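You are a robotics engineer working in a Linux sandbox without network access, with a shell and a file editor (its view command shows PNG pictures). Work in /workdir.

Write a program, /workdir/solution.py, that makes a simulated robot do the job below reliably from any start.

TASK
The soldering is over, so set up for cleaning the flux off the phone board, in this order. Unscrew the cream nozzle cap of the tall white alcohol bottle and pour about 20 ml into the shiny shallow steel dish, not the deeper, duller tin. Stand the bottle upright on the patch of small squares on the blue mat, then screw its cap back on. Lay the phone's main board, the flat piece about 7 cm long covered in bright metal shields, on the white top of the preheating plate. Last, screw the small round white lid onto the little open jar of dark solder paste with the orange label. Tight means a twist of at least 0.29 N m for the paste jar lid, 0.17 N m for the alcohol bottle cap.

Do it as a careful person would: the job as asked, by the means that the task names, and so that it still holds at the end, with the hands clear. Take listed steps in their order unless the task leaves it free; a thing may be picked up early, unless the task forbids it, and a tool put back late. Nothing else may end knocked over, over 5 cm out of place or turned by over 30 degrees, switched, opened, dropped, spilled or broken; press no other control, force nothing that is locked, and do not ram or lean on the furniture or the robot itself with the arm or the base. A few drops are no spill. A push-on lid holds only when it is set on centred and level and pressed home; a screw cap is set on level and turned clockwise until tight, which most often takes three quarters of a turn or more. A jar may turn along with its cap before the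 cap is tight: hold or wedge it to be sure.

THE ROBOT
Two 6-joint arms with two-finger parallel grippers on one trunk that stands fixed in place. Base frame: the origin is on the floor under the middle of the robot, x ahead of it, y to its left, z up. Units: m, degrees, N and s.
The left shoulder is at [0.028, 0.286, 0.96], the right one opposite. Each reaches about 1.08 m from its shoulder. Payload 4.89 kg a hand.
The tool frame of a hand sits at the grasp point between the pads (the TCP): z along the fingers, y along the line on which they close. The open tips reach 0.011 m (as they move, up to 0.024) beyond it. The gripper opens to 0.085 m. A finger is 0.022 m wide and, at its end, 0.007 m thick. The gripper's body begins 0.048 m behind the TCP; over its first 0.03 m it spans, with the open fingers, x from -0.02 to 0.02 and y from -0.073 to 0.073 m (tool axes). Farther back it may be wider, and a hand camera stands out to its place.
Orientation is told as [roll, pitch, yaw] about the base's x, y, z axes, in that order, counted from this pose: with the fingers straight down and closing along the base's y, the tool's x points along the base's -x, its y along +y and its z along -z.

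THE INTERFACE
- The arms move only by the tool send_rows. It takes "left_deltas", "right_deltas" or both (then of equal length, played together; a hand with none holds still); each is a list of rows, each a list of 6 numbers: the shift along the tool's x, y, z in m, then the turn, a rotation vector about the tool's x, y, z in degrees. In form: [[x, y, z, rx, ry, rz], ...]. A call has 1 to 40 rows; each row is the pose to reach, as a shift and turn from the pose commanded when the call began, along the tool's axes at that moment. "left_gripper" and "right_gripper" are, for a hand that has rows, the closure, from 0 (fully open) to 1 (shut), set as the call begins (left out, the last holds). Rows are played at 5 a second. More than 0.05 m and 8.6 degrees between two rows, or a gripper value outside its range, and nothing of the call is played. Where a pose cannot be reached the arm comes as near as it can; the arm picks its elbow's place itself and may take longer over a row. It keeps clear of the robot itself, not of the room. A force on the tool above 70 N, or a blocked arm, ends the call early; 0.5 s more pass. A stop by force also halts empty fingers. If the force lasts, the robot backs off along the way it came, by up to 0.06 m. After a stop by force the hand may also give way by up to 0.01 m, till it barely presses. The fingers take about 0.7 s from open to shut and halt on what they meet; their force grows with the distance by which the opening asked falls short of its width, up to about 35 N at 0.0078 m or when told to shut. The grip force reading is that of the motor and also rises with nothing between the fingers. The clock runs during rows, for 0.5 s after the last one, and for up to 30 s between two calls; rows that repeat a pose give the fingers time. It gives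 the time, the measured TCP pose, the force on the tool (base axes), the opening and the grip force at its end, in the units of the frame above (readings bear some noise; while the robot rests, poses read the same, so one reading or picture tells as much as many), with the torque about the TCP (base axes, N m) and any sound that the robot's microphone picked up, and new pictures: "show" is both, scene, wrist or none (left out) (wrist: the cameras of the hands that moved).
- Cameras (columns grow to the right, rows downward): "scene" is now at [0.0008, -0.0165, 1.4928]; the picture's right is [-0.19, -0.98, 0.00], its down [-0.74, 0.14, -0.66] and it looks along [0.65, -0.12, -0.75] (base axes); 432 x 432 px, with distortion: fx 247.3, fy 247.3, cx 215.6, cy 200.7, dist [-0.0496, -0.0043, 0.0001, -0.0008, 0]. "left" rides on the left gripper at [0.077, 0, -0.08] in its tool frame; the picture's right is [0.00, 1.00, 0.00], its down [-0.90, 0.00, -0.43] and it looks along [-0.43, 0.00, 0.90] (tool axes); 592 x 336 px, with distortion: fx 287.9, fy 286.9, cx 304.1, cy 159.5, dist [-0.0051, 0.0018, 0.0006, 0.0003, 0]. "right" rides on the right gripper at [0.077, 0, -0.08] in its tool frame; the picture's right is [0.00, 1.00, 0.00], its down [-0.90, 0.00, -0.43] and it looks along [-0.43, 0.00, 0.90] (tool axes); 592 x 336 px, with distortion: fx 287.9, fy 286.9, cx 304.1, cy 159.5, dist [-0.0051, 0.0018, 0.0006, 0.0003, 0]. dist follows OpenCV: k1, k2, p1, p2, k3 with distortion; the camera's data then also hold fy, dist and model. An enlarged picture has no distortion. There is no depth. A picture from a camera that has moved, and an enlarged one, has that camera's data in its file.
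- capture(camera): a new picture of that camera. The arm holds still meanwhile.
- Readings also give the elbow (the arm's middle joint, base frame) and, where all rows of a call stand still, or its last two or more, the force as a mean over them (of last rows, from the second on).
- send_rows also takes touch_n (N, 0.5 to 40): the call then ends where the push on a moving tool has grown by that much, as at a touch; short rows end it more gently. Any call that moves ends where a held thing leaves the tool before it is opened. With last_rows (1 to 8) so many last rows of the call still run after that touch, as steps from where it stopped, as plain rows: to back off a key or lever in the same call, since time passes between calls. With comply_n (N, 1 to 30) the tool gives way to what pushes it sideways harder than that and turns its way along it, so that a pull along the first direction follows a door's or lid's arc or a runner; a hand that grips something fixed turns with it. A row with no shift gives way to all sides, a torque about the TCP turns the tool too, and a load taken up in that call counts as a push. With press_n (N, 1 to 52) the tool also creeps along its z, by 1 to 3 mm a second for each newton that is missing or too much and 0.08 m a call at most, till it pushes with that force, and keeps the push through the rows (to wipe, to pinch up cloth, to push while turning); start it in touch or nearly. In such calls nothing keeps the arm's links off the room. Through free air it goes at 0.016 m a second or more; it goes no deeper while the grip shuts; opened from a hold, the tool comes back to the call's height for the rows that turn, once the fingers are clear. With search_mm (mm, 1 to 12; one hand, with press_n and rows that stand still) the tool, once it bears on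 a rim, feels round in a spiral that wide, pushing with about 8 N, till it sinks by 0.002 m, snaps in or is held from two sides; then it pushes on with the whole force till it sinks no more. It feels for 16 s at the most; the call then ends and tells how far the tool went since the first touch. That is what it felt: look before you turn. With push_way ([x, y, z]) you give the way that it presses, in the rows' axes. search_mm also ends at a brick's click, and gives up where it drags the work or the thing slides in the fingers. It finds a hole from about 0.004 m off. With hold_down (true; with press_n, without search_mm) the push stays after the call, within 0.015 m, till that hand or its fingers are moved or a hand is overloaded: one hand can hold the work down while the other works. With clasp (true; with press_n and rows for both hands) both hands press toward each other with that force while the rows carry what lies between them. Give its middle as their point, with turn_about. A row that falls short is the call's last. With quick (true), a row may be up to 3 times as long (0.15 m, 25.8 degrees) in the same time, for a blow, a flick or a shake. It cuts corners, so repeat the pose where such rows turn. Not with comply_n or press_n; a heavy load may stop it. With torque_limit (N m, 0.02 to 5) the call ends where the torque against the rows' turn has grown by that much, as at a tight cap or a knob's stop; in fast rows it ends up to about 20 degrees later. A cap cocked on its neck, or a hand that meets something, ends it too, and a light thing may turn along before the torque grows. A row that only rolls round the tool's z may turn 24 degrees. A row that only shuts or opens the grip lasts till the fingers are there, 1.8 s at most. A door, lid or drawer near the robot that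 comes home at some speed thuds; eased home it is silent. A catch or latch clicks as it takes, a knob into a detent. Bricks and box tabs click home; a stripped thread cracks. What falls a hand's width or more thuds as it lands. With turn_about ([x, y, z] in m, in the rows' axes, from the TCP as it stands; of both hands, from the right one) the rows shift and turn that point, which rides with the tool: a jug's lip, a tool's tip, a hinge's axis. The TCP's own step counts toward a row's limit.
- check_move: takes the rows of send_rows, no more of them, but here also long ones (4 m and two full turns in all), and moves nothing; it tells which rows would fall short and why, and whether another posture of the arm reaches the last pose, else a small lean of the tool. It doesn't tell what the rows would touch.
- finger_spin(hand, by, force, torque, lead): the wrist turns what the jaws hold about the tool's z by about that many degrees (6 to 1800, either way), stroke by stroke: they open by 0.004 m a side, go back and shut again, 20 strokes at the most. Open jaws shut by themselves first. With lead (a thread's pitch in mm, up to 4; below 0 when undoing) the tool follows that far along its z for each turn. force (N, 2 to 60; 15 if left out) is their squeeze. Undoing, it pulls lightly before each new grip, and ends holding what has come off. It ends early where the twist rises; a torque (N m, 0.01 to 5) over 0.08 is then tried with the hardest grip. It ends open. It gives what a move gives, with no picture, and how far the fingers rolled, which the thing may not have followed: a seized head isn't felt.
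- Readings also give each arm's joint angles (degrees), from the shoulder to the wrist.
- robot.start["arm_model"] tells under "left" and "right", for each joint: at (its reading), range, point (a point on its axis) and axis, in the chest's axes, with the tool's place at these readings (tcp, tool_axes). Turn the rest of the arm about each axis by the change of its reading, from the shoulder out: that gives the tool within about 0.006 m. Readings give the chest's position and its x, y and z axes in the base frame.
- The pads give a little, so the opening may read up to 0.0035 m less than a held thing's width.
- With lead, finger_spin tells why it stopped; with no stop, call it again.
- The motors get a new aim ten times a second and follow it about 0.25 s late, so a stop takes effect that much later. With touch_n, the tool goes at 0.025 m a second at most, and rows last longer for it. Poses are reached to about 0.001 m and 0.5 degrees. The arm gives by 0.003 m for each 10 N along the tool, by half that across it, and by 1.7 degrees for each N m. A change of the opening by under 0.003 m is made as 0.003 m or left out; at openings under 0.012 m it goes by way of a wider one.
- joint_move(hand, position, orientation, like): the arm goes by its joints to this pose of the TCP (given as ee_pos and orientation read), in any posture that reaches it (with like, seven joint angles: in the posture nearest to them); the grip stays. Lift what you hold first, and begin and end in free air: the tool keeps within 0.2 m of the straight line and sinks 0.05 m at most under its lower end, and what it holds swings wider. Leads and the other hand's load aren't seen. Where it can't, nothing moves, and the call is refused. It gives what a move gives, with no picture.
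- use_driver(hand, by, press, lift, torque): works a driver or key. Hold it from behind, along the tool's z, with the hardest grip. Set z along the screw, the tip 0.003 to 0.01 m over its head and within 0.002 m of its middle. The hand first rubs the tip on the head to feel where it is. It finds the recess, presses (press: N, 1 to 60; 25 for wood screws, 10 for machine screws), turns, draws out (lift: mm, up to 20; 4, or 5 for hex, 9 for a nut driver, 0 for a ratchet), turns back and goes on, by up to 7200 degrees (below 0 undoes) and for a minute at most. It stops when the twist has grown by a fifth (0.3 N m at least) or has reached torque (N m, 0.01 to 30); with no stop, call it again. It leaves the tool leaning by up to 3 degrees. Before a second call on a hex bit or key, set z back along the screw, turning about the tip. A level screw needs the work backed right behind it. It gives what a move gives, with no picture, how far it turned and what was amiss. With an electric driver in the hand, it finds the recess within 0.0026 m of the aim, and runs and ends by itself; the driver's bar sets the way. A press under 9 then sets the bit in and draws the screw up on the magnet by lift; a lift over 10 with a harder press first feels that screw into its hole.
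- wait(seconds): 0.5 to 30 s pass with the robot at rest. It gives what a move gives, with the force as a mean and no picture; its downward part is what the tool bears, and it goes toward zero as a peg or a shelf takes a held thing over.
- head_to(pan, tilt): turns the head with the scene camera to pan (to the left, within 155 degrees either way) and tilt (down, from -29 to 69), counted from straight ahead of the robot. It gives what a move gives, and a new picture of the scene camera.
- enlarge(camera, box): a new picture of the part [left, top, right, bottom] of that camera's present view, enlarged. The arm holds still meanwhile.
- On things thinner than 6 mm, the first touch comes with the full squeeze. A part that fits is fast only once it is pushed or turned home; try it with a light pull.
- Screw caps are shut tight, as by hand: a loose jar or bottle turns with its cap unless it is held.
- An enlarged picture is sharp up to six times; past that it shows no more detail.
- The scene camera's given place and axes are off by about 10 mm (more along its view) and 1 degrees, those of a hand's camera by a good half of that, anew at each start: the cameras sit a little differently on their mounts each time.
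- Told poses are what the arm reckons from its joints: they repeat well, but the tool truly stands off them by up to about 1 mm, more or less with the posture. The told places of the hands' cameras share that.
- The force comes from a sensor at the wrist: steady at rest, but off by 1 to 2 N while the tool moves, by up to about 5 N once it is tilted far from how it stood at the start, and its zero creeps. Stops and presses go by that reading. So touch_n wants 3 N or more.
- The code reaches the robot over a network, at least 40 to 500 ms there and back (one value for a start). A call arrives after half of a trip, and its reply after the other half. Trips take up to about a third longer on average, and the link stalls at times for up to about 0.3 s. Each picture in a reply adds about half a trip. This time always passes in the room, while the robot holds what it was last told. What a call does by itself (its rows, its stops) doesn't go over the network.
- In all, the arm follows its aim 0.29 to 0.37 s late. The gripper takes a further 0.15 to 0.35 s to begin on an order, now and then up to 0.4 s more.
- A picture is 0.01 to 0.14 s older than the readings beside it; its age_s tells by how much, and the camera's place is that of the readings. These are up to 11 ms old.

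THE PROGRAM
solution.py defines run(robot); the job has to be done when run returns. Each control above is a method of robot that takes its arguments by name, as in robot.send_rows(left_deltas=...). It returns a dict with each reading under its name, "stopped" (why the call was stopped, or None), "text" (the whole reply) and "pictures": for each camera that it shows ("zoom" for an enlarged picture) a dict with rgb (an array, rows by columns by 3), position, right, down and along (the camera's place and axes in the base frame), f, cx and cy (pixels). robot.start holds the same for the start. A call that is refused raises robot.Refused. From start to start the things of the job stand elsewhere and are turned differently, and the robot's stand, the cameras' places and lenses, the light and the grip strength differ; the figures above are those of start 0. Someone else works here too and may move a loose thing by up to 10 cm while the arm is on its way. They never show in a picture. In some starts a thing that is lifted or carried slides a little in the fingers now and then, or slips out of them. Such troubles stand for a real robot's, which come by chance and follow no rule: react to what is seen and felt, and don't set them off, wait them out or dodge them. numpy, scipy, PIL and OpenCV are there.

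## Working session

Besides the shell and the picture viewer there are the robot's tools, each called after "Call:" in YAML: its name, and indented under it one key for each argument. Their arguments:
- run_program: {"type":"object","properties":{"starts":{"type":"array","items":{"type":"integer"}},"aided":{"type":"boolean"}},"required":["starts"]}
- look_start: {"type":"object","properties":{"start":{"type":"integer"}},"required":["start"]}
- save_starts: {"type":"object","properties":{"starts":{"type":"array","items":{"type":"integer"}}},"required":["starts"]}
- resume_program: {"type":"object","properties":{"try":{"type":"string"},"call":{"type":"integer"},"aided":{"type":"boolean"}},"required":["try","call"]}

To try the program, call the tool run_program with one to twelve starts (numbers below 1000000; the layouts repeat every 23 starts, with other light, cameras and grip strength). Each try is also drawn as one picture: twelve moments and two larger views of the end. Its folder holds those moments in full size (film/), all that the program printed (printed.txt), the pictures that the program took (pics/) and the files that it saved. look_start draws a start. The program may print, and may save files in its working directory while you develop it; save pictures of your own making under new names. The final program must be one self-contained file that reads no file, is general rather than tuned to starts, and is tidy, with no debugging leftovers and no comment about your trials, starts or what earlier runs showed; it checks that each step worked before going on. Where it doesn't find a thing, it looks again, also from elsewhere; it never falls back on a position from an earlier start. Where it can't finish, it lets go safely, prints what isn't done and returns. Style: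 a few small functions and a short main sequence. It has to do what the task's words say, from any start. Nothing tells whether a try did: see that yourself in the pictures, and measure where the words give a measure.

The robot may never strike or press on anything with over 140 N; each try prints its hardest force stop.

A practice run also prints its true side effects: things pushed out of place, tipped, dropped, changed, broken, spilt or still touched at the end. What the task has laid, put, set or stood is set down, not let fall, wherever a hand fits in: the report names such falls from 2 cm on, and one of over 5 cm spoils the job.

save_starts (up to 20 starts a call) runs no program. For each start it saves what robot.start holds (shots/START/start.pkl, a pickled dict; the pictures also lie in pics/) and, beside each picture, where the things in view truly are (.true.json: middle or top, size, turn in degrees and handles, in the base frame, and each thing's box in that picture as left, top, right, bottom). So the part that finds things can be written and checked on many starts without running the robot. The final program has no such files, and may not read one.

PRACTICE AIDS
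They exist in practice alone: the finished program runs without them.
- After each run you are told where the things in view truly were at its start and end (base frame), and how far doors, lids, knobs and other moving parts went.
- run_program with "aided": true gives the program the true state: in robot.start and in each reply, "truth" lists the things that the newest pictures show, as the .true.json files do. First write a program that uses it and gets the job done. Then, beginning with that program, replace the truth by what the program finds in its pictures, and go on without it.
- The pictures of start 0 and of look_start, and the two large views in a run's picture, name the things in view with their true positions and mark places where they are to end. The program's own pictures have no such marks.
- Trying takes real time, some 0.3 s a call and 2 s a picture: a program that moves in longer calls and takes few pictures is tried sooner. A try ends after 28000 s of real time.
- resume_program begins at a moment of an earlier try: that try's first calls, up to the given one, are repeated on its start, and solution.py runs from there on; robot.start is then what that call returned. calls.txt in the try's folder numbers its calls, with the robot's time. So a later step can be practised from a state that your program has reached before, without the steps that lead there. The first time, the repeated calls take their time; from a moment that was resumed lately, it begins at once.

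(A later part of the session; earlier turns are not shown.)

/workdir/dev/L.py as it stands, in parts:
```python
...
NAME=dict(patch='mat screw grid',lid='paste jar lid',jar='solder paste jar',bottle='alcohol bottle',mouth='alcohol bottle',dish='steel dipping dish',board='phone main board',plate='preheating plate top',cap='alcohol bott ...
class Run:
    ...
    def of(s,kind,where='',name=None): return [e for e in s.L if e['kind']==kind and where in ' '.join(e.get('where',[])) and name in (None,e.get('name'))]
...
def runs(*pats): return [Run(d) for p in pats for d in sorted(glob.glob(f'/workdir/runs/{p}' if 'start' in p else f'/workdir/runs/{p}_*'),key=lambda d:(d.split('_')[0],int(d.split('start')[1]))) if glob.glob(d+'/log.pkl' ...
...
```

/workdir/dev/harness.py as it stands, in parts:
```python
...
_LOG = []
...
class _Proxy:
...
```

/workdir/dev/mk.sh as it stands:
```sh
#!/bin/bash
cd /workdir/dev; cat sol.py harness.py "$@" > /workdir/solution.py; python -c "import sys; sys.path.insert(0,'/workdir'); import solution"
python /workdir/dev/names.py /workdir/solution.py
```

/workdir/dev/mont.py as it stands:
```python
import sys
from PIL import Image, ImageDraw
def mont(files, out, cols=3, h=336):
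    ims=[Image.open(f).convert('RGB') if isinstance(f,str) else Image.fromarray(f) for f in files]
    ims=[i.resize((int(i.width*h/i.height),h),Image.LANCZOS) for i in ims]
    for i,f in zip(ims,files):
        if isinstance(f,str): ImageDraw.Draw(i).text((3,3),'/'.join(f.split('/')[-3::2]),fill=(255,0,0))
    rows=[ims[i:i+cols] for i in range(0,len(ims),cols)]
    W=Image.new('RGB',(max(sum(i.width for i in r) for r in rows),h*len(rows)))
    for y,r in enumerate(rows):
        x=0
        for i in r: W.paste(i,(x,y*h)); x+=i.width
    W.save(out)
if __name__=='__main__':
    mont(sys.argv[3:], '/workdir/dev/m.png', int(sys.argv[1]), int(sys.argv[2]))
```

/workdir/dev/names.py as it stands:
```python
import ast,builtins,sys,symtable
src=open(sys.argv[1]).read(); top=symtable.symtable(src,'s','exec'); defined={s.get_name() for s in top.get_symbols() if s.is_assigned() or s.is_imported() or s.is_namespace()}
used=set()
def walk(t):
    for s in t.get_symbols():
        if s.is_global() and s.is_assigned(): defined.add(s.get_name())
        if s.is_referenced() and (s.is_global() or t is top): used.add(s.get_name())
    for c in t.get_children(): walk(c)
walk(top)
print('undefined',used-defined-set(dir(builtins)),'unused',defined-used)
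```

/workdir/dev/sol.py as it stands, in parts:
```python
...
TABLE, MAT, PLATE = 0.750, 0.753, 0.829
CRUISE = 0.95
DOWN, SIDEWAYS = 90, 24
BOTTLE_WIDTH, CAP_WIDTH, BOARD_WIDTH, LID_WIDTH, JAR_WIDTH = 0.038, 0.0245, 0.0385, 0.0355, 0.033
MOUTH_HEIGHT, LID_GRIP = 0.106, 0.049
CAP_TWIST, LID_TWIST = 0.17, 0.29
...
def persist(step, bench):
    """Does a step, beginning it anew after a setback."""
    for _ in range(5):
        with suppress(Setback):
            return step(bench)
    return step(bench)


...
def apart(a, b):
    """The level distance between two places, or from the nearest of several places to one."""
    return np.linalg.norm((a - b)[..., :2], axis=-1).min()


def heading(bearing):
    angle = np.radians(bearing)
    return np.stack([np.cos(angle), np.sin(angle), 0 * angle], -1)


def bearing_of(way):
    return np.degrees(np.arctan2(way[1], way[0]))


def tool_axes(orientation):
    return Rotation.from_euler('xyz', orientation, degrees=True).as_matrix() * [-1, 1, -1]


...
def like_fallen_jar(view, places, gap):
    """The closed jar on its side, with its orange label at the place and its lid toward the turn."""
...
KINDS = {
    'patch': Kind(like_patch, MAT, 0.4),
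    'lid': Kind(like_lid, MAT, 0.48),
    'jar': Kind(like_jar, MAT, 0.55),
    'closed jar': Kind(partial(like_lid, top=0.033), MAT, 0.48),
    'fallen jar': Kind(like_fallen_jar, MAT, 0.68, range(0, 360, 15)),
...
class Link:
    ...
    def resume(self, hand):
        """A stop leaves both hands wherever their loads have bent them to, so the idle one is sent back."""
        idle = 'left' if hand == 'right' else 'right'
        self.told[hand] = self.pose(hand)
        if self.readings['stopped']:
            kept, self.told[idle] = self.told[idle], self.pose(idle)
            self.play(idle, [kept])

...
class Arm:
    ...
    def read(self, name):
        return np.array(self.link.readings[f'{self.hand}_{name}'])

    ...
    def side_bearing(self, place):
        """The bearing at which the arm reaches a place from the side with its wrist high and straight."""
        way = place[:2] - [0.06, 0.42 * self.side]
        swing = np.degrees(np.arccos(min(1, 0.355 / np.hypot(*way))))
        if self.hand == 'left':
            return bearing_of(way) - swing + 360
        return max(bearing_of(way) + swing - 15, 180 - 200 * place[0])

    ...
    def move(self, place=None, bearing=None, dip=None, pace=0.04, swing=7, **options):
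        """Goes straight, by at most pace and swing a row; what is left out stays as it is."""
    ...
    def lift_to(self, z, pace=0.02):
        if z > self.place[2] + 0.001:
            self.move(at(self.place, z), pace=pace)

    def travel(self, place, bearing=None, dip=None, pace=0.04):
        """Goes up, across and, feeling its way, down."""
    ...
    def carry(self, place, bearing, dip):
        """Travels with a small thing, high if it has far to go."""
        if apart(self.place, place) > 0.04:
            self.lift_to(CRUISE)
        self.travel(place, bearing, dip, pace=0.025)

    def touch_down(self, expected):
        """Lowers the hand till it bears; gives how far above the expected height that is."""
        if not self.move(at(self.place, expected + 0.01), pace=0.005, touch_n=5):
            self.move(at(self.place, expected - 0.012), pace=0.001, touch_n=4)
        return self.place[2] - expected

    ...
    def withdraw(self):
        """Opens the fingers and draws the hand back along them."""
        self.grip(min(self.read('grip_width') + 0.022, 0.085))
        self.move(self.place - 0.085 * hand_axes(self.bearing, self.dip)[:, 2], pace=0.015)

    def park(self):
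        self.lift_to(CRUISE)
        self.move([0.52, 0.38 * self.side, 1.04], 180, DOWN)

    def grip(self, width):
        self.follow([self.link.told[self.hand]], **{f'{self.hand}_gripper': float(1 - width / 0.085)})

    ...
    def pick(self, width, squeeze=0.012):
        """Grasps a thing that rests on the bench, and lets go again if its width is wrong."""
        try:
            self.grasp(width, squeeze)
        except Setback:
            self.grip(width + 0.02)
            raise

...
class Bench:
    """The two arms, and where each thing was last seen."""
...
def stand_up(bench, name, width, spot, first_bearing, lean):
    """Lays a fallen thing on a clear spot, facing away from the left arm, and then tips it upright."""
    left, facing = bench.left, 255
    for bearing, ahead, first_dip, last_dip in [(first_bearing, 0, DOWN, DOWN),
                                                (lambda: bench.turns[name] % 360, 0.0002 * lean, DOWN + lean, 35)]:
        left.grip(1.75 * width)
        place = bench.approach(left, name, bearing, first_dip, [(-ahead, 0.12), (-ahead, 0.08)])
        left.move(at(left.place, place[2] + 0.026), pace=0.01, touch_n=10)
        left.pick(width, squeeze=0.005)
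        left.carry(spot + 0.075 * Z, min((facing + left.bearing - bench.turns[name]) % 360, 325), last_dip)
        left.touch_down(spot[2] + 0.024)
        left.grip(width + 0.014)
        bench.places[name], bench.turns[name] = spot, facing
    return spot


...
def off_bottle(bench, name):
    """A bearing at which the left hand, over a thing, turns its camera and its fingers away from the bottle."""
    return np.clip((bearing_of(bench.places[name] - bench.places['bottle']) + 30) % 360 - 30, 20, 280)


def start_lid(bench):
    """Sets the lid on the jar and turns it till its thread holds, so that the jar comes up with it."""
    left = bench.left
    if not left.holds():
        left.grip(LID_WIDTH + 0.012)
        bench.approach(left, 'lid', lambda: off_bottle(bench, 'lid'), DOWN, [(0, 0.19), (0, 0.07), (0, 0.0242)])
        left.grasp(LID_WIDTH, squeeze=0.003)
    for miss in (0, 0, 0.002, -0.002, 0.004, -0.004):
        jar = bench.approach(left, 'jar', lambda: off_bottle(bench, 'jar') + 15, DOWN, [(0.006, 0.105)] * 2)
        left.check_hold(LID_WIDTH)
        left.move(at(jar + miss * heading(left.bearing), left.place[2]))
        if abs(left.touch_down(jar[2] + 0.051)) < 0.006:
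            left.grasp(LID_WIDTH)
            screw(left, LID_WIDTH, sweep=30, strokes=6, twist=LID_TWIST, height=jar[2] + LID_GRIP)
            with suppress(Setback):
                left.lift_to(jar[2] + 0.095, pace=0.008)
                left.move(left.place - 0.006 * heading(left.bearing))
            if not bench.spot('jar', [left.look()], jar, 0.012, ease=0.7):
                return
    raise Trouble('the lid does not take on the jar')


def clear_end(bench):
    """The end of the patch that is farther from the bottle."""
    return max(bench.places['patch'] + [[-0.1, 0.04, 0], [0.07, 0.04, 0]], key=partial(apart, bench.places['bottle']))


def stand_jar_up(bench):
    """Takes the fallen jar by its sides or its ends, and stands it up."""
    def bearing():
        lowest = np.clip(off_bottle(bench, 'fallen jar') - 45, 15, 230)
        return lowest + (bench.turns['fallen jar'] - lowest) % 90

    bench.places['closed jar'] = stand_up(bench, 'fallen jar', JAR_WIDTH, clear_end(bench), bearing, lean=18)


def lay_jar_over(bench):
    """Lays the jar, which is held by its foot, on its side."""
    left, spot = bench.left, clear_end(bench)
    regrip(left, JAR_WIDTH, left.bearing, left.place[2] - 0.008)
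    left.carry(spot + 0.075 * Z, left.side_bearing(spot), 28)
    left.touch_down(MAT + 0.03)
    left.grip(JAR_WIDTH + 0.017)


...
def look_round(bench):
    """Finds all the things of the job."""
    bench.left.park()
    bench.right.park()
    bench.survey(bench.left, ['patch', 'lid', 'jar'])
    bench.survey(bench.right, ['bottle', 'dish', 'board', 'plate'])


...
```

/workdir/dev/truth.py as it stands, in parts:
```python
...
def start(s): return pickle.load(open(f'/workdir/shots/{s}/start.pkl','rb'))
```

```bash
cd /workdir/dev && cat > t24.py <<'E'
from L import *
for r in runs(*sys.argv[1:]):
    print(r.id); out=[]
    for e in r.of('call'):
        w=[x.split(':')[0] for x in e['where']]
        if not {'hold_jar','start_lid','stand_jar'}&set(w) or 'screw' in w or 'left_ee_pos' not in e: continue
        g='left_gripper' in e['args']; s=e.get('stopped')
        if g or s:
            j=e['T'][NAME['jar']]; p=np.array(e['left_ee_pos'])*1e3; A=tool_axes(e['left_orientation'])
            fn=[x for x in w if x in('start_lid','hold_jar','retake_jar','stand_up','lay_jar_over','stand_jar')][-1]
            out.append(f"{e['n']} {fn[:8]} {'G' if g else 'LEFT' if 'left the' in s else 'stop'} {p[0]:.0f},{p[1]:.0f},{p[2]:.0f} b{(bearing_of(A[:,1])+90)%360:.0f} w{e['left_grip_width']*1e3:.1f}/{e['left_finger_force']:.0f} jar{np.int_(np.array(j['centre'])*1e3)} t{j.get('tilt')}")
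    print('\n'.join(out[3:26]))
E
python t24.py 054_start205; python t24.py 054_start142 | grep -v " G "; python - <<'E'
from L import *
r=runs('054_start198')[0]
for n in (405,406): e=r.calls[n]; print(e['left_ee_pos'],e['left_orientation'],e['left_joint angles'],e['extra'][:3],e['stopped'])
E
```

```text
054_start205
362 start_li G 655,229,803 b67 w35.3/35 jar[654 229 769] t0
402 hold_jar stop 498,218,790 b292 w35.7/37 jar[508 192 774] t62
404 hold_jar G 498,218,790 b292 w50.5/0 jar[502 199 770] t88
405 stand_up G 498,218,790 b292 w57.8/0 jar[502 199 770] t88
417 stand_up G 501,199,779 b201 w35.0/23 jar[502 198 771] t90
418 stand_up G 501,199,779 b201 w53.6/0 jar[502 197 770] t88
422 retake_j G 501,199,779 b201 w85.1/0 jar[502 197 770] t88
436 stand_up G 501,140,1020 b201 w58.5/0 jar[502 197 770] t88
444 stand_up G 503,191,780 b200 w35.0/22 jar[504 190 771] t90
445 stand_up G 503,192,779 b200 w53.6/0 jar[505 189 770] t88
449 retake_j G 503,192,779 b200 w85.1/0 jar[505 189 770] t88
463 stand_up G 504,132,1020 b200 w58.5/0 jar[505 189 770] t88
471 stand_up G 506,184,779 b199 w35.0/21 jar[506 182 771] t90
472 stand_up G 506,184,779 b199 w53.6/0 jar[507 182 770] t88
476 retake_j G 506,184,779 b199 w85.1/0 jar[507 182 770] t88
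490 stand_up G 506,124,1020 b199 w58.5/0 jar[507 182 770] t88
498 stand_up G 508,177,779 b200 w35.0/21 jar[509 176 770] t89
499 stand_up G 508,177,779 b200 w53.6/0 jar[510 175 770] t88
503 retake_j G 508,177,779 b200 w85.1/0 jar[510 175 770] t88
517 stand_up G 508,117,1020 b200 w58.5/0 jar[510 175 770] t88
525 stand_up G 510,170,779 b198 w35.0/22 jar[511 169 771] t90
526 stand_up G 510,170,779 b198 w53.6/0 jar[512 168 770] t88
530 retake_j G 510,170,779 b198 w85.1/0 jar[512 168 770] t88
054_start142
458 hold_jar stop 669,166,790 b280 w35.2/31 jar[674 138 774] t62
505 stand_up stop 668,164,779 b255 w33.3/13 jar[667 160 770] t88
522 stand_up stop 669,165,775 b255 w33.3/13 jar[667 157 774] t15
573 stand_ja stop 662,126,798 b20 w35.9/31 jar[664 127 769] t0
[0.3984, 0.1628, 0.8983] [0.2, 62.2, 109.2] [-17.8, 4.3, 0.0, 159.8, 166.4, 27.8, 92.7] ["left hand out of reach, approached as far as the arm can: row 6 (row 6: the arm would meet the robot's body; short by 0.007 m and 0.0 degrees)", "left joints allow a turn about the tool's z of: [260.0, -80.0]"] None
[0.3983, 0.1628, 0.8983] [0.2, 62.2, 109.2] [-17.8, 4.2, 0.0, 159.8, 166.3, 27.8, 92.7] [] None
```

```bash
cd /workdir/dev && python - <<'E'
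s=open('sol.py').read()
def sub(a,b):
    global s
    assert s.count(a)==1,a
    s=s.replace(a,b)
sub("""    bench.places['closed jar'] = stand_up(bench, 'fallen jar', JAR_WIDTH, clear_end(bench), bearing, lean=18)""",
"""    width = (JAR_WIDTH + LID_WIDTH) / 2
    bench.places['closed jar'] = stand_up(bench, 'fallen jar', width, clear_end(bench), bearing, lean=18)""")
sub("left.pick(width, squeeze=0.005)","left.pick(width, squeeze=0.0055)")
sub("left.carry(spot + 0.075 * Z, left.side_bearing(spot), 28)","left.carry(clear_end(bench) + 0.075 * Z, ACROSS, 30)")
sub("    left, spot = bench.left, clear_end(bench)\n","    left = bench.left\n")
sub("    left, facing = bench.left, 255\n","    left = bench.left\n")
sub("min((facing + left.bearing","min((ACROSS + left.bearing")
sub("= spot, facing\n","= spot, ACROSS\n")
sub("DOWN, SIDEWAYS = 90, 24\n","DOWN, SIDEWAYS = 90, 24\nACROSS = 255\n")
open('sol.py','w').write(s)
E
cat > x16.py <<'E'

def _run(robot):
    bench = Bench(robot); left = bench.left; bench.right.park(); left.park()
    for x, y in [(.399, .114), (.399, .164), (.399, .214), (.449, .114), (.449, .214), (.569, .114), (.669, .114), (.669, .214)]:
        res = ''
        try:
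            left.lift_to(.95); left.move([.5, .17, .95], 90, DOWN); res += 'a'
            left.move([x, y, .95], ACROSS, 30); res += 'b'; left.move([x, y, .84]); res += 'c'
            A = left.link.told['left'][1]
            res += ' ' + robot.check_move(left_deltas=[list(A.T @ [0, 0, -.066]) + [0, 0, 0]])['text'][:70].replace('\n', ' ')
            left.move(dip=108); res += ' d'
        except Trouble as t: res += ' SHORT ' + str(_LOG[-2]['extra'][0])[60:160]; left.link.resume('left'); left.move(dip=DOWN)
        print(x, y, res)
E
./mk.sh x16.py
```

```text
undefined set() unused set()
```

Call:
run_program:
  starts: [195]
  aided: true

```text
start 195: the program ran to its end; ended at 145 s after 49 calls; force stops 0; side effects: none; picture: runs/055_start195/film.png
truly, at the start (base frame, m): alcohol bottle middle [0.498, -0.178, 0.803], turned 121.0 degrees; steel dipping dish middle [0.66, -0.07, 0.764], turned 79.0 degrees; mat screw grid top [0.549, 0.124, 0.753], turned -90.0 degrees; phone main board middle [0.572, -0.192, 0.751], turned 62.0 degrees; preheating plate top top [0.805, -0.11, 0.829], turned -90.0 degrees; solder paste jar middle [0.426, 0.127, 0.769], turned 35.0 degrees; paste jar lid middle [0.52, 0.19, 0.757], turned -90.0 degrees; alcohol bottle cap middle [0.498, -0.178, 0.865], turned 121.0 degrees; phone battery middle [0.567, 0.27, 0.76], turned -91.0 degrees; plastic pry pick middle [0.495, 0.25, 0.753], turned -90.0 degrees; opened phone middle [0.579, 0.268, 0.757], turned -91.0 degrees; scrap tin middle [0.655, -0.21, 0.768], turned -90.0 degrees; scrap shield middle [0.655, -0.224, 0.755], turned 0.0 degrees; stencil case middle [0.462, 0.25, 0.754], turned -90.0 degrees; preheating plate switch middle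 [0.717, -0.19, 0.775], turned to -0.0 degrees (shut 0.0, open 44.0); marker pen middle [0.653, 0.222, 0.757], turned -1.0 degrees
truly, at the end (base frame, m): alcohol bottle middle [0.498, -0.178, 0.803], turned 121.0 degrees; steel dipping dish middle [0.66, -0.07, 0.764], turned 79.0 degrees; mat screw grid top [0.549, 0.124, 0.753], turned -90.0 degrees; phone main board middle [0.572, -0.192, 0.751], turned 62.0 degrees; preheating plate top top [0.805, -0.11, 0.829], turned -90.0 degrees; solder paste jar middle [0.426, 0.127, 0.769], turned 35.0 degrees; marker pen middle [0.653, 0.222, 0.757], turned -1.0 degrees; tweezers arm middle [0.677, 0.261, 0.757], turned to -0.0 degrees (shut 0.0, open 3.0); purple screwdriver middle [0.671, 0.253, 0.757], turned 2.0 degrees; tweezers middle [0.677, 0.268, 0.754], turned -177.0 degrees; iron stand middle [0.735, 0.215, 0.772], turned -90.0 degrees; marker pen cap middle [0.653, 0.272, 0.757], turned -1.0 degrees; vibration motor middle [0.631, 0.307, 0.754], turned -90.0 degrees; opened phone middle [0.579, 0.268, 0.757], turned -91.0 degrees; phone battery middle [0.567, 0.27, 0.76], turned -91.0 degrees; proximity sensor middle [0.634, 0.337, 0.754], turned -90.0 degrees
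truly, parts that move: preheating plate switch turns from 0 (shut) to 44 (open) degrees: -0 at the start, -0 to -0 on the way, -0 at the end; tweezers arm turns from 0 (shut) to 3 (open) degrees: -0 at the start, -0 to -0 on the way, -0 at the end
0.399 0.114 abc every row is in reach d
0.399 0.164 abc every row is in reach d
0.399 0.214 abc every row is in reach d
0.449 0.114 abc every row is in reach d
0.449 0.214 abc every row is in reach d
0.569 0.114 abc every row is in reach d
0.669 0.114 abc every row is in reach d
0.669 0.214 abc every row is in reach d
```

```bash
cd /workdir/dev && cp sol_048.py ../solution.py
```

```text
(no output)
```

```bash
cd /workdir/dev && cat > x17.py <<'E'

# practice of the jar recoveries alone: the harness stands the jar on its lid, and later drops it askew
def _invert(bench):
    left, spot = bench.left, clear_end(bench)
    left.carry(spot + .075 * Z, ACROSS, 30); left.touch_down(MAT + .035); left.grip(.05)
    kind = KINDS['fallen jar']
    KINDS['fallen jar'] = kind._replace(like=lambda v, p, g: like_fallen_jar(v, np.c_[p[:, :3] + .006 * heading(p[:, 3]), p[:, 3] + 180], g))
    bench.places['fallen jar'], bench.turns['fallen jar'] = spot, left.bearing
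    try: stand_jar_up(bench)
    finally: KINDS['fallen jar'] = kind
    left.lift_to(.95); print('inverted', _Proxy.n, end='; ')
def _run(robot):
    rng = np.random.default_rng(int(abs(robot.start['left_ee_pos'][0]) * 1e4))
    bench = Bench(robot); left, right = bench.left, bench.right
    look_round(bench); persist(take_bottle, bench); patch = bench.places['patch']
    others = np.array([bench.places[n] for n in ('jar', 'lid', 'board')])
    spot = max([patch + [x, -0.018, 0] for x in np.linspace(-0.058, 0.058, 21)], key=lambda s: min(0.11, apart(others, s)) - 0.05 * apart(s, patch))
    b = right.side_bearing(spot); right.travel(spot - .008 * heading(b) + .11 * Z, b); right.touch_down(MAT + .056); right.withdraw(); right.park()
    bench.places['bottle'] = spot
    persist(start_lid, bench)
    with suppress(Setback): _invert(bench)
    persist(hold_jar, bench); persist(tighten_lid, bench)
    right.withdraw(); right.park()
    left.move(bearing=np.clip(off_bottle(bench, 'jar'), 60, 200)); left.move(dip=rng.uniform(100, 125)); left.grip(.045); left.lift_to(.9); left.move(dip=DOWN)
    print('dropped', _Proxy.n, [t.get('tilt') for t in left.link.readings['truth'] if t['name'] == 'solder paste jar'], end='; ')
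    persist(stand_jar, bench); print('done')
E
./mk.sh x17.py
```

```text
undefined set() unused set()
```

Call:
run_program:
  starts: [198,205,194,199,203,187]
  aided: true

```text
start 198: the program ran to its end; ended at 574 s after 319 calls; force stops 0; side effects: paste jar tipped; paste jar was pushed out of place; picture: runs/056_start198/film.png
truly, at the start (base frame, m): alcohol bottle middle [0.382, -0.08, 0.803], turned 175.0 degrees; steel dipping dish middle [0.499, -0.215, 0.764], turned 19.0 degrees; mat screw grid top [0.499, 0.124, 0.753], turned -90.0 degrees; phone main board middle [0.491, -0.118, 0.751], turned -42.0 degrees; preheating plate top top [0.755, -0.11, 0.829], turned -90.0 degrees; solder paste jar middle [0.555, 0.186, 0.768], turned 95.0 degrees; marker pen middle [0.603, 0.222, 0.757], turned -1.0 degrees; marker pen cap middle [0.603, 0.272, 0.757], turned -1.0 degrees; tweezers arm middle [0.627, 0.261, 0.757], turned to -0.0 degrees (shut 0.0, open 3.0); purple screwdriver middle [0.621, 0.253, 0.757], turned 2.0 degrees; tweezers middle [0.627, 0.268, 0.754], turned -177.0 degrees; iron stand middle [0.685, 0.215, 0.772], turned -90.0 degrees; opened phone middle [0.529, 0.268, 0.757], turned -91.0 degrees; phone battery middle [0.517, 0.27, 0.76], turned -91.0 degrees; vibration motor middle [0.581, 0.307, 0.754], turned -90.0 degrees; proximity sensor middle [0.584, 0.337, 0.754], turned -90.0 degrees
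truly, at the end (base frame, m): alcohol bottle middle [0.511, 0.103, 0.806], turned 165.0 degrees; steel dipping dish middle [0.499, -0.215, 0.764], turned 19.0 degrees; mat screw grid top [0.499, 0.124, 0.753], turned -90.0 degrees; phone main board middle [0.491, -0.118, 0.751], turned -42.0 degrees; preheating plate top top [0.755, -0.11, 0.829], turned -90.0 degrees; alcohol bottle cap middle [0.511, 0.103, 0.868], turned 165.0 degrees; stencil case middle [0.412, 0.25, 0.754], turned -90.0 degrees; plastic pry pick middle [0.445, 0.25, 0.753], turned -90.0 degrees; scrap shield middle [0.605, -0.224, 0.755], turned 0.0 degrees; scrap tin middle [0.605, -0.21, 0.768], turned -90.0 degrees; scrap shield middle [0.593, -0.203, 0.755], turned -120.0 degrees; phone battery middle [0.517, 0.27, 0.76], turned -91.0 degrees; scrap shield middle [0.617, -0.203, 0.755], turned 120.0 degrees; opened phone middle [0.529, 0.268, 0.757], turned -91.0 degrees; preheating plate switch middle [0.667, -0.19, 0.775], turned to -0.0 degrees (shut 0.0, open 44.0); grey screwdriver middle [0.429, 0.343, 0.761], turned 125.0 degrees
truly, parts that move: tweezers arm turns from 0 (shut) to 3 (open) degrees: -0 at the start, -0 to -0 on the way, -0 at the end; preheating plate switch turns from 0 (shut) to 44 (open) degrees: -0 at the start, -0 to -0 on the way, -0 at the end; plate temperature dial turns from 0 (shut) to 270 (open) degrees: 0 at the start, 0 to 0 on the way, 0 at the end
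inverted 162; Tightened the lid to 0.48 N m.
dropped 302 [88]; EXC Trouble('the jar has fallen and is not to be seen') ['persist:48', 'stand_jar:1027', 'retake_jar:966', 'check:41']

start 205: the program ran to its end; ended at 661 s after 379 calls; force stops 0; side effects: none; picture: runs/056_start205/film.png
truly, at the start (base frame, m): alcohol bottle middle [0.519, -0.133, 0.803], turned -39.0 degrees; steel dipping dish middle [0.68, 0.01, 0.764], turned -10.0 degrees; mat screw grid top [0.599, 0.174, 0.753], turned -90.0 degrees; phone main board middle [0.585, -0.137, 0.751], turned 166.0 degrees; preheating plate top top [0.855, -0.06, 0.829], turned -90.0 degrees; solder paste jar middle [0.654, 0.229, 0.768], turned -141.0 degrees; alcohol bottle cap middle [0.519, -0.133, 0.865], turned -39.0 degrees; paste jar lid middle [0.57, 0.24, 0.757], turned -90.0 degrees; plastic pry pick middle [0.545, 0.3, 0.753], turned -90.0 degrees; stencil case middle [0.512, 0.3, 0.754], turned -90.0 degrees; phone battery middle [0.617, 0.32, 0.76], turned -91.0 degrees; opened phone middle [0.629, 0.318, 0.757], turned -91.0 degrees; earpiece speaker middle [0.554, 0.348, 0.754], turned -89.0 degrees; marker pen middle [0.703, 0.272, 0.757], turned -1.0 degrees; flux syringe cap middle [0.529, 0.36, 0.762], turned 118.0 degrees; flux syringe middle [0.562, 0.378, 0.762], turned 118.0 degrees
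truly, at the end (base frame, m): alcohol bottle middle [0.598, 0.159, 0.806], turned -20.0 degrees; steel dipping dish middle [0.68, 0.01, 0.764], turned -10.0 degrees; mat screw grid top [0.599, 0.174, 0.753], turned -90.0 degrees; phone main board middle [0.585, -0.137, 0.751], turned 166.0 degrees; preheating plate top top [0.855, -0.06, 0.829], turned -90.0 degrees; solder paste jar middle [0.654, 0.229, 0.768], turned 104.0 degrees; grey screwdriver middle [0.529, 0.393, 0.761], turned 125.0 degrees; flux syringe cap middle [0.529, 0.36, 0.762], turned 118.0 degrees; flux syringe middle [0.562, 0.378, 0.762], turned 118.0 degrees; earpiece speaker middle [0.554, 0.348, 0.754], turned -89.0 degrees; alcohol bottle cap middle [0.598, 0.159, 0.868], turned -20.0 degrees; toothbrush middle [0.525, 0.467, 0.758], turned 129.0 degrees; stencil case middle [0.512, 0.3, 0.754], turned -90.0 degrees; plastic pry pick middle [0.545, 0.3, 0.753], turned -90.0 degrees; phone battery middle [0.617, 0.32, 0.76], turned -91.0 degrees; flex cable middle [0.633, 0.389, 0.755], turned -90.0 degrees
truly, parts that move: plate temperature dial turns from 0 (shut) to 270 (open) degrees: 0 at the start, 0 to 0 on the way, 0 at the end; preheating plate switch turns from 0 (shut) to 44 (open) degrees: -0 at the start, -0 to -0 on the way, -0 at the end; tweezers arm turns from 0 (shut) to 3 (open) degrees: -0 at the start, -0 to -0 on the way, -0 at the end
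inverted 162; Tightened the lid to 0.44 N m.
dropped 305 [88]; done

start 194: the program ran to its end; ended at 728 s after 334 calls; force stops 0; side effects: none; picture: runs/056_start194/film.png
truly, at the start (base frame, m): alcohol bottle middle [0.38, -0.072, 0.803], turned 25.0 degrees; steel dipping dish middle [0.563, -0.102, 0.764], turned -120.0 degrees; mat screw grid top [0.499, 0.074, 0.753], turned -90.0 degrees; phone main board middle [0.514, -0.246, 0.751], turned -146.0 degrees; preheating plate top top [0.755, -0.16, 0.829], turned -90.0 degrees; solder paste jar middle [0.55, 0.094, 0.768], turned -33.0 degrees; scrap tin middle [0.605, -0.26, 0.768], turned -90.0 degrees; preheating plate switch middle [0.667, -0.24, 0.775], turned to -0.0 degrees (shut 0.0, open 44.0); scrap shield middle [0.605, -0.274, 0.755], turned 0.0 degrees; scrap shield middle [0.593, -0.253, 0.755], turned -120.0 degrees; scrap shield middle [0.617, -0.253, 0.755], turned 120.0 degrees; plate temperature dial middle [0.67, -0.184, 0.779], turned to 0.0 degrees (shut 0.0, open 270.0); marker pen middle [0.603, 0.172, 0.757], turned -1.0 degrees; iron stand middle [0.685, 0.165, 0.772], turned -90.0 degrees; tweezers arm middle [0.627, 0.211, 0.757], turned to -0.0 degrees (shut 0.0, open 3.0); marker pen cap middle [0.603, 0.222, 0.757], turned -1.0 degrees
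truly, at the end (base frame, m): alcohol bottle middle [0.44, 0.057, 0.806], turned 13.0 degrees; steel dipping dish middle [0.563, -0.102, 0.764], turned -120.0 degrees; mat screw grid top [0.499, 0.074, 0.753], turned -90.0 degrees; phone main board middle [0.514, -0.246, 0.751], turned -146.0 degrees; preheating plate top top [0.755, -0.16, 0.829], turned -90.0 degrees; solder paste jar middle [0.551, 0.094, 0.768], turned 54.0 degrees; focus knob middle [0.561, 0.624, 0.965], turned to -0.2 degrees (shut -300.0, open 300.0); crumpled tissue middle [0.5, 0.39, 0.76]; toothbrush middle [0.425, 0.367, 0.758], turned 129.0 degrees; flex cable middle [0.533, 0.289, 0.755], turned -90.0 degrees; flux syringe middle [0.462, 0.278, 0.762], turned 118.0 degrees; steel pry card middle [0.596, 0.435, 0.753], turned -89.0 degrees; black screwdriver middle [0.544, 0.534, 0.768], turned -174.0 degrees; proximity sensor middle [0.584, 0.287, 0.754], turned -90.0 degrees; pry card sleeve middle [0.636, 0.431, 0.758], turned -90.0 degrees; scrap tin middle [0.605, -0.26, 0.768], turned -90.0 degrees
truly, parts that move: preheating plate switch turns from 0 (shut) to 44 (open) degrees: -0 at the start, -0 to -0 on the way, -0 at the end; plate temperature dial turns from 0 (shut) to 270 (open) degrees: 0 at the start, 0 to 0 on the way, 0 at the end; tweezers arm turns from 0 (shut) to 3 (open) degrees: -0 at the start, -0 to -0 on the way, -0 at the end; focus knob turns from -300 (shut) to 300 (open) degrees: -0.2 at the start, -0.2 to -0.2 on the way, -0.2 at the end
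inverted 160; Tightened the lid to 0.46 N m.
dropped 260 [88]; done

start 199: the program ran to its end; ended at 622 s after 374 calls; force stops 0; side effects: none; picture: runs/056_start199/film.png
truly, at the start (base frame, m): alcohol bottle middle [0.578, -0.015, 0.803], turned -161.0 degrees; steel dipping dish middle [0.663, -0.046, 0.764], turned 110.0 degrees; mat screw grid top [0.549, 0.174, 0.753], turned -90.0 degrees; phone main board middle [0.435, 0.076, 0.751], turned -170.0 degrees; preheating plate top top [0.805, -0.06, 0.829], turned -90.0 degrees; solder paste jar middle [0.542, 0.167, 0.768], turned 31.0 degrees; alcohol bottle cap middle [0.578, -0.015, 0.865], turned -161.0 degrees; tweezers arm middle [0.677, 0.311, 0.757], turned to -0.0 degrees (shut 0.0, open 3.0); purple screwdriver middle [0.671, 0.303, 0.757], turned 2.0 degrees; marker pen cap middle [0.653, 0.322, 0.757], turned -1.0 degrees; solder mask vial middle [0.672, 0.408, 0.759], turned 1.0 degrees; tweezers middle [0.677, 0.318, 0.754], turned -177.0 degrees; boot lead middle [0.669, 0.408, 0.759], turned -91.0 degrees; solder mask vial cap middle [0.672, 0.418, 0.759], turned 1.0 degrees; vibration motor middle [0.631, 0.357, 0.754], turned -90.0 degrees; iron stand middle [0.735, 0.265, 0.772], turned -90.0 degrees
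truly, at the end (base frame, m): alcohol bottle middle [0.609, 0.158, 0.806], turned -146.0 degrees; steel dipping dish middle [0.663, -0.046, 0.764], turned 110.0 degrees; mat screw grid top [0.549, 0.174, 0.753], turned -90.0 degrees; phone main board middle [0.435, 0.076, 0.751], turned -170.0 degrees; preheating plate top top [0.805, -0.06, 0.829], turned -90.0 degrees; solder paste jar middle [0.542, 0.167, 0.768], turned -135.0 degrees; flux syringe middle [0.512, 0.378, 0.762], turned 118.0 degrees; grey screwdriver middle [0.479, 0.393, 0.761], turned 125.0 degrees; earpiece speaker middle [0.504, 0.348, 0.754], turned -89.0 degrees; phone battery middle [0.567, 0.32, 0.76], turned -91.0 degrees; flex cable middle [0.583, 0.389, 0.755], turned -90.0 degrees; opened phone middle [0.579, 0.318, 0.757], turned -91.0 degrees; alcohol bottle cap middle [0.609, 0.158, 0.868], turned -146.0 degrees; plastic pry pick middle [0.495, 0.3, 0.753], turned -90.0 degrees; toothbrush middle [0.475, 0.467, 0.758], turned 129.0 degrees; crumpled tissue middle [0.55, 0.49, 0.76]
truly, parts that move: tweezers arm turns from 0 (shut) to 3 (open) degrees: -0 at the start, -0 to -0 on the way, -0 at the end; plate temperature dial turns from 0 (shut) to 270 (open) degrees: 0 at the start, 0 to 0 on the way, 0 at the end; preheating plate switch turns from 0 (shut) to 44 (open) degrees: -0 at the start, -0 to -0 on the way, -0 at the end
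inverted 162; Tightened the lid to 0.43 N m.
dropped 300 [88]; done

start 203: the program ran to its end; ended at 257 s after 140 calls; force stops 0; side effects: none; picture: runs/056_start203/film.png
truly, at the start (base frame, m): alcohol bottle middle [0.406, 0.025, 0.803], turned 50.0 degrees; steel dipping dish middle [0.613, 0.021, 0.764], turned 136.0 degrees; mat screw grid top [0.499, 0.124, 0.753], turned -90.0 degrees; phone main board middle [0.485, -0.114, 0.751], turned 39.0 degrees; preheating plate top top [0.755, -0.11, 0.829], turned -90.0 degrees; solder paste jar middle [0.502, 0.135, 0.768], turned 137.0 degrees; marker pen middle [0.603, 0.222, 0.757], turned -1.0 degrees; tweezers arm middle [0.627, 0.261, 0.757], turned to -0.0 degrees (shut 0.0, open 3.0); marker pen cap middle [0.603, 0.272, 0.757], turned -1.0 degrees; purple screwdriver middle [0.621, 0.253, 0.757], turned 2.0 degrees; tweezers middle [0.627, 0.268, 0.754], turned -177.0 degrees; iron stand middle [0.685, 0.215, 0.772], turned -90.0 degrees; opened phone middle [0.529, 0.268, 0.757], turned -91.0 degrees; phone battery middle [0.517, 0.27, 0.76], turned -91.0 degrees; vibration motor middle [0.581, 0.307, 0.754], turned -90.0 degrees; proximity sensor middle [0.584, 0.337, 0.754], turned -90.0 degrees
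truly, at the end (base frame, m): alcohol bottle middle [0.44, 0.107, 0.806], turned 44.0 degrees; steel dipping dish middle [0.613, 0.021, 0.764], turned 136.0 degrees; mat screw grid top [0.499, 0.124, 0.753], turned -90.0 degrees; phone main board middle [0.485, -0.114, 0.751], turned 39.0 degrees; preheating plate top top [0.755, -0.11, 0.829], turned -90.0 degrees; solder paste jar middle [0.498, 0.135, 0.768], turned 65.0 degrees; alcohol bottle cap middle [0.44, 0.107, 0.868], turned 44.0 degrees; paste jar lid middle [0.498, 0.135, 0.784], turned 64.0 degrees; marker pen middle [0.603, 0.222, 0.757], turned -1.0 degrees; iron stand middle [0.685, 0.215, 0.772], turned -90.0 degrees; preheating plate cord middle [0.731, 0.056, 0.766]; opened phone middle [0.529, 0.268, 0.757], turned -91.0 degrees; purple screwdriver middle [0.621, 0.253, 0.757], turned 2.0 degrees; phone battery middle [0.517, 0.27, 0.76], turned -91.0 degrees; plastic pry pick middle [0.445, 0.25, 0.753], turned -90.0 degrees; scrap shield middle [0.605, -0.224, 0.755], turned 0.0 degrees
truly, parts that move: tweezers arm turns from 0 (shut) to 3 (open) degrees: -0 at the start, -0 to -0 on the way, -0 at the end; plate temperature dial turns from 0 (shut) to 270 (open) degrees: 0 at the start, 0 to 0 on the way, 0 at the end; preheating plate switch turns from 0 (shut) to 44 (open) degrees: -0 at the start, -0 to -0 on the way, -0 at the end
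EXC Trouble('the fallen jar is not to be seen') ['_invert:1123', 'stand_jar_up:945', 'stand_up:646', 'approach:565', 'find:547', 'check:41']

start 187: the program ran to its end; ended at 648 s after 393 calls; force stops 0; side effects: none; picture: runs/056_start187/film.png
truly, at the start (base frame, m): alcohol bottle middle [0.635, -0.011, 0.803], turned 0.0 degrees; steel dipping dish middle [0.629, 0.08, 0.764], turned -127.0 degrees; mat screw grid top [0.549, 0.174, 0.753], turned -90.0 degrees; phone main board middle [0.475, -0.062, 0.751], turned 124.0 degrees; preheating plate top top [0.805, -0.06, 0.829], turned -90.0 degrees; solder paste jar middle [0.425, 0.165, 0.769], turned 52.0 degrees; alcohol bottle cap middle [0.635, -0.011, 0.865], turned 0.0 degrees; scrap tin middle [0.655, -0.16, 0.768], turned -90.0 degrees; paste jar lid middle [0.52, 0.24, 0.757], turned -90.0 degrees; scrap shield middle [0.655, -0.174, 0.755], turned 0.0 degrees; phone battery middle [0.567, 0.32, 0.76], turned -91.0 degrees; scrap shield middle [0.643, -0.153, 0.755], turned -120.0 degrees; opened phone middle [0.579, 0.318, 0.757], turned -91.0 degrees; marker pen middle [0.653, 0.272, 0.757], turned -1.0 degrees; scrap shield middle [0.667, -0.153, 0.755], turned 120.0 degrees; preheating plate switch middle [0.717, -0.14, 0.775], turned to -0.0 degrees (shut 0.0, open 44.0)
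truly, at the end (base frame, m): alcohol bottle middle [0.598, 0.155, 0.806], turned 15.0 degrees; steel dipping dish middle [0.629, 0.08, 0.764], turned -127.0 degrees; mat screw grid top [0.549, 0.174, 0.753], turned -90.0 degrees; phone main board middle [0.475, -0.062, 0.751], turned 124.0 degrees; preheating plate top top [0.805, -0.06, 0.829], turned -90.0 degrees; solder paste jar middle [0.427, 0.165, 0.769], turned -109.0 degrees; flux syringe middle [0.512, 0.378, 0.762], turned 118.0 degrees; flux syringe cap middle [0.479, 0.36, 0.762], turned 118.0 degrees; grey screwdriver middle [0.479, 0.393, 0.761], turned 125.0 degrees; earpiece speaker middle [0.504, 0.348, 0.754], turned -89.0 degrees; phone battery middle [0.567, 0.32, 0.76], turned -91.0 degrees; flex cable middle [0.583, 0.389, 0.755], turned -90.0 degrees; charging board middle [0.577, 0.414, 0.754], turned -90.0 degrees; steel spatula middle [0.558, 0.457, 0.755], turned 128.0 degrees; opened phone middle [0.579, 0.318, 0.757], turned -91.0 degrees; alcohol bottle cap middle [0.598, 0.155, 0.868], turned 15.0 degrees
truly, parts that move: preheating plate switch turns from 0 (shut) to 44 (open) degrees: -0 at the start, -0 to -0 on the way, -0 at the end; plate temperature dial turns from 0 (shut) to 270 (open) degrees: 0 at the start, 0 to 0 on the way, 0 at the end; tweezers arm turns from 0 (shut) to 3 (open) degrees: -0 at the start, -0 to -0 on the way, -0 at the end
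inverted 162; Tightened the lid to 0.50 N m.
dropped 319 [88]; done
```

```bash
cd /workdir/dev && cp sol_048.py ../solution.py
```

```text
(no output)
```

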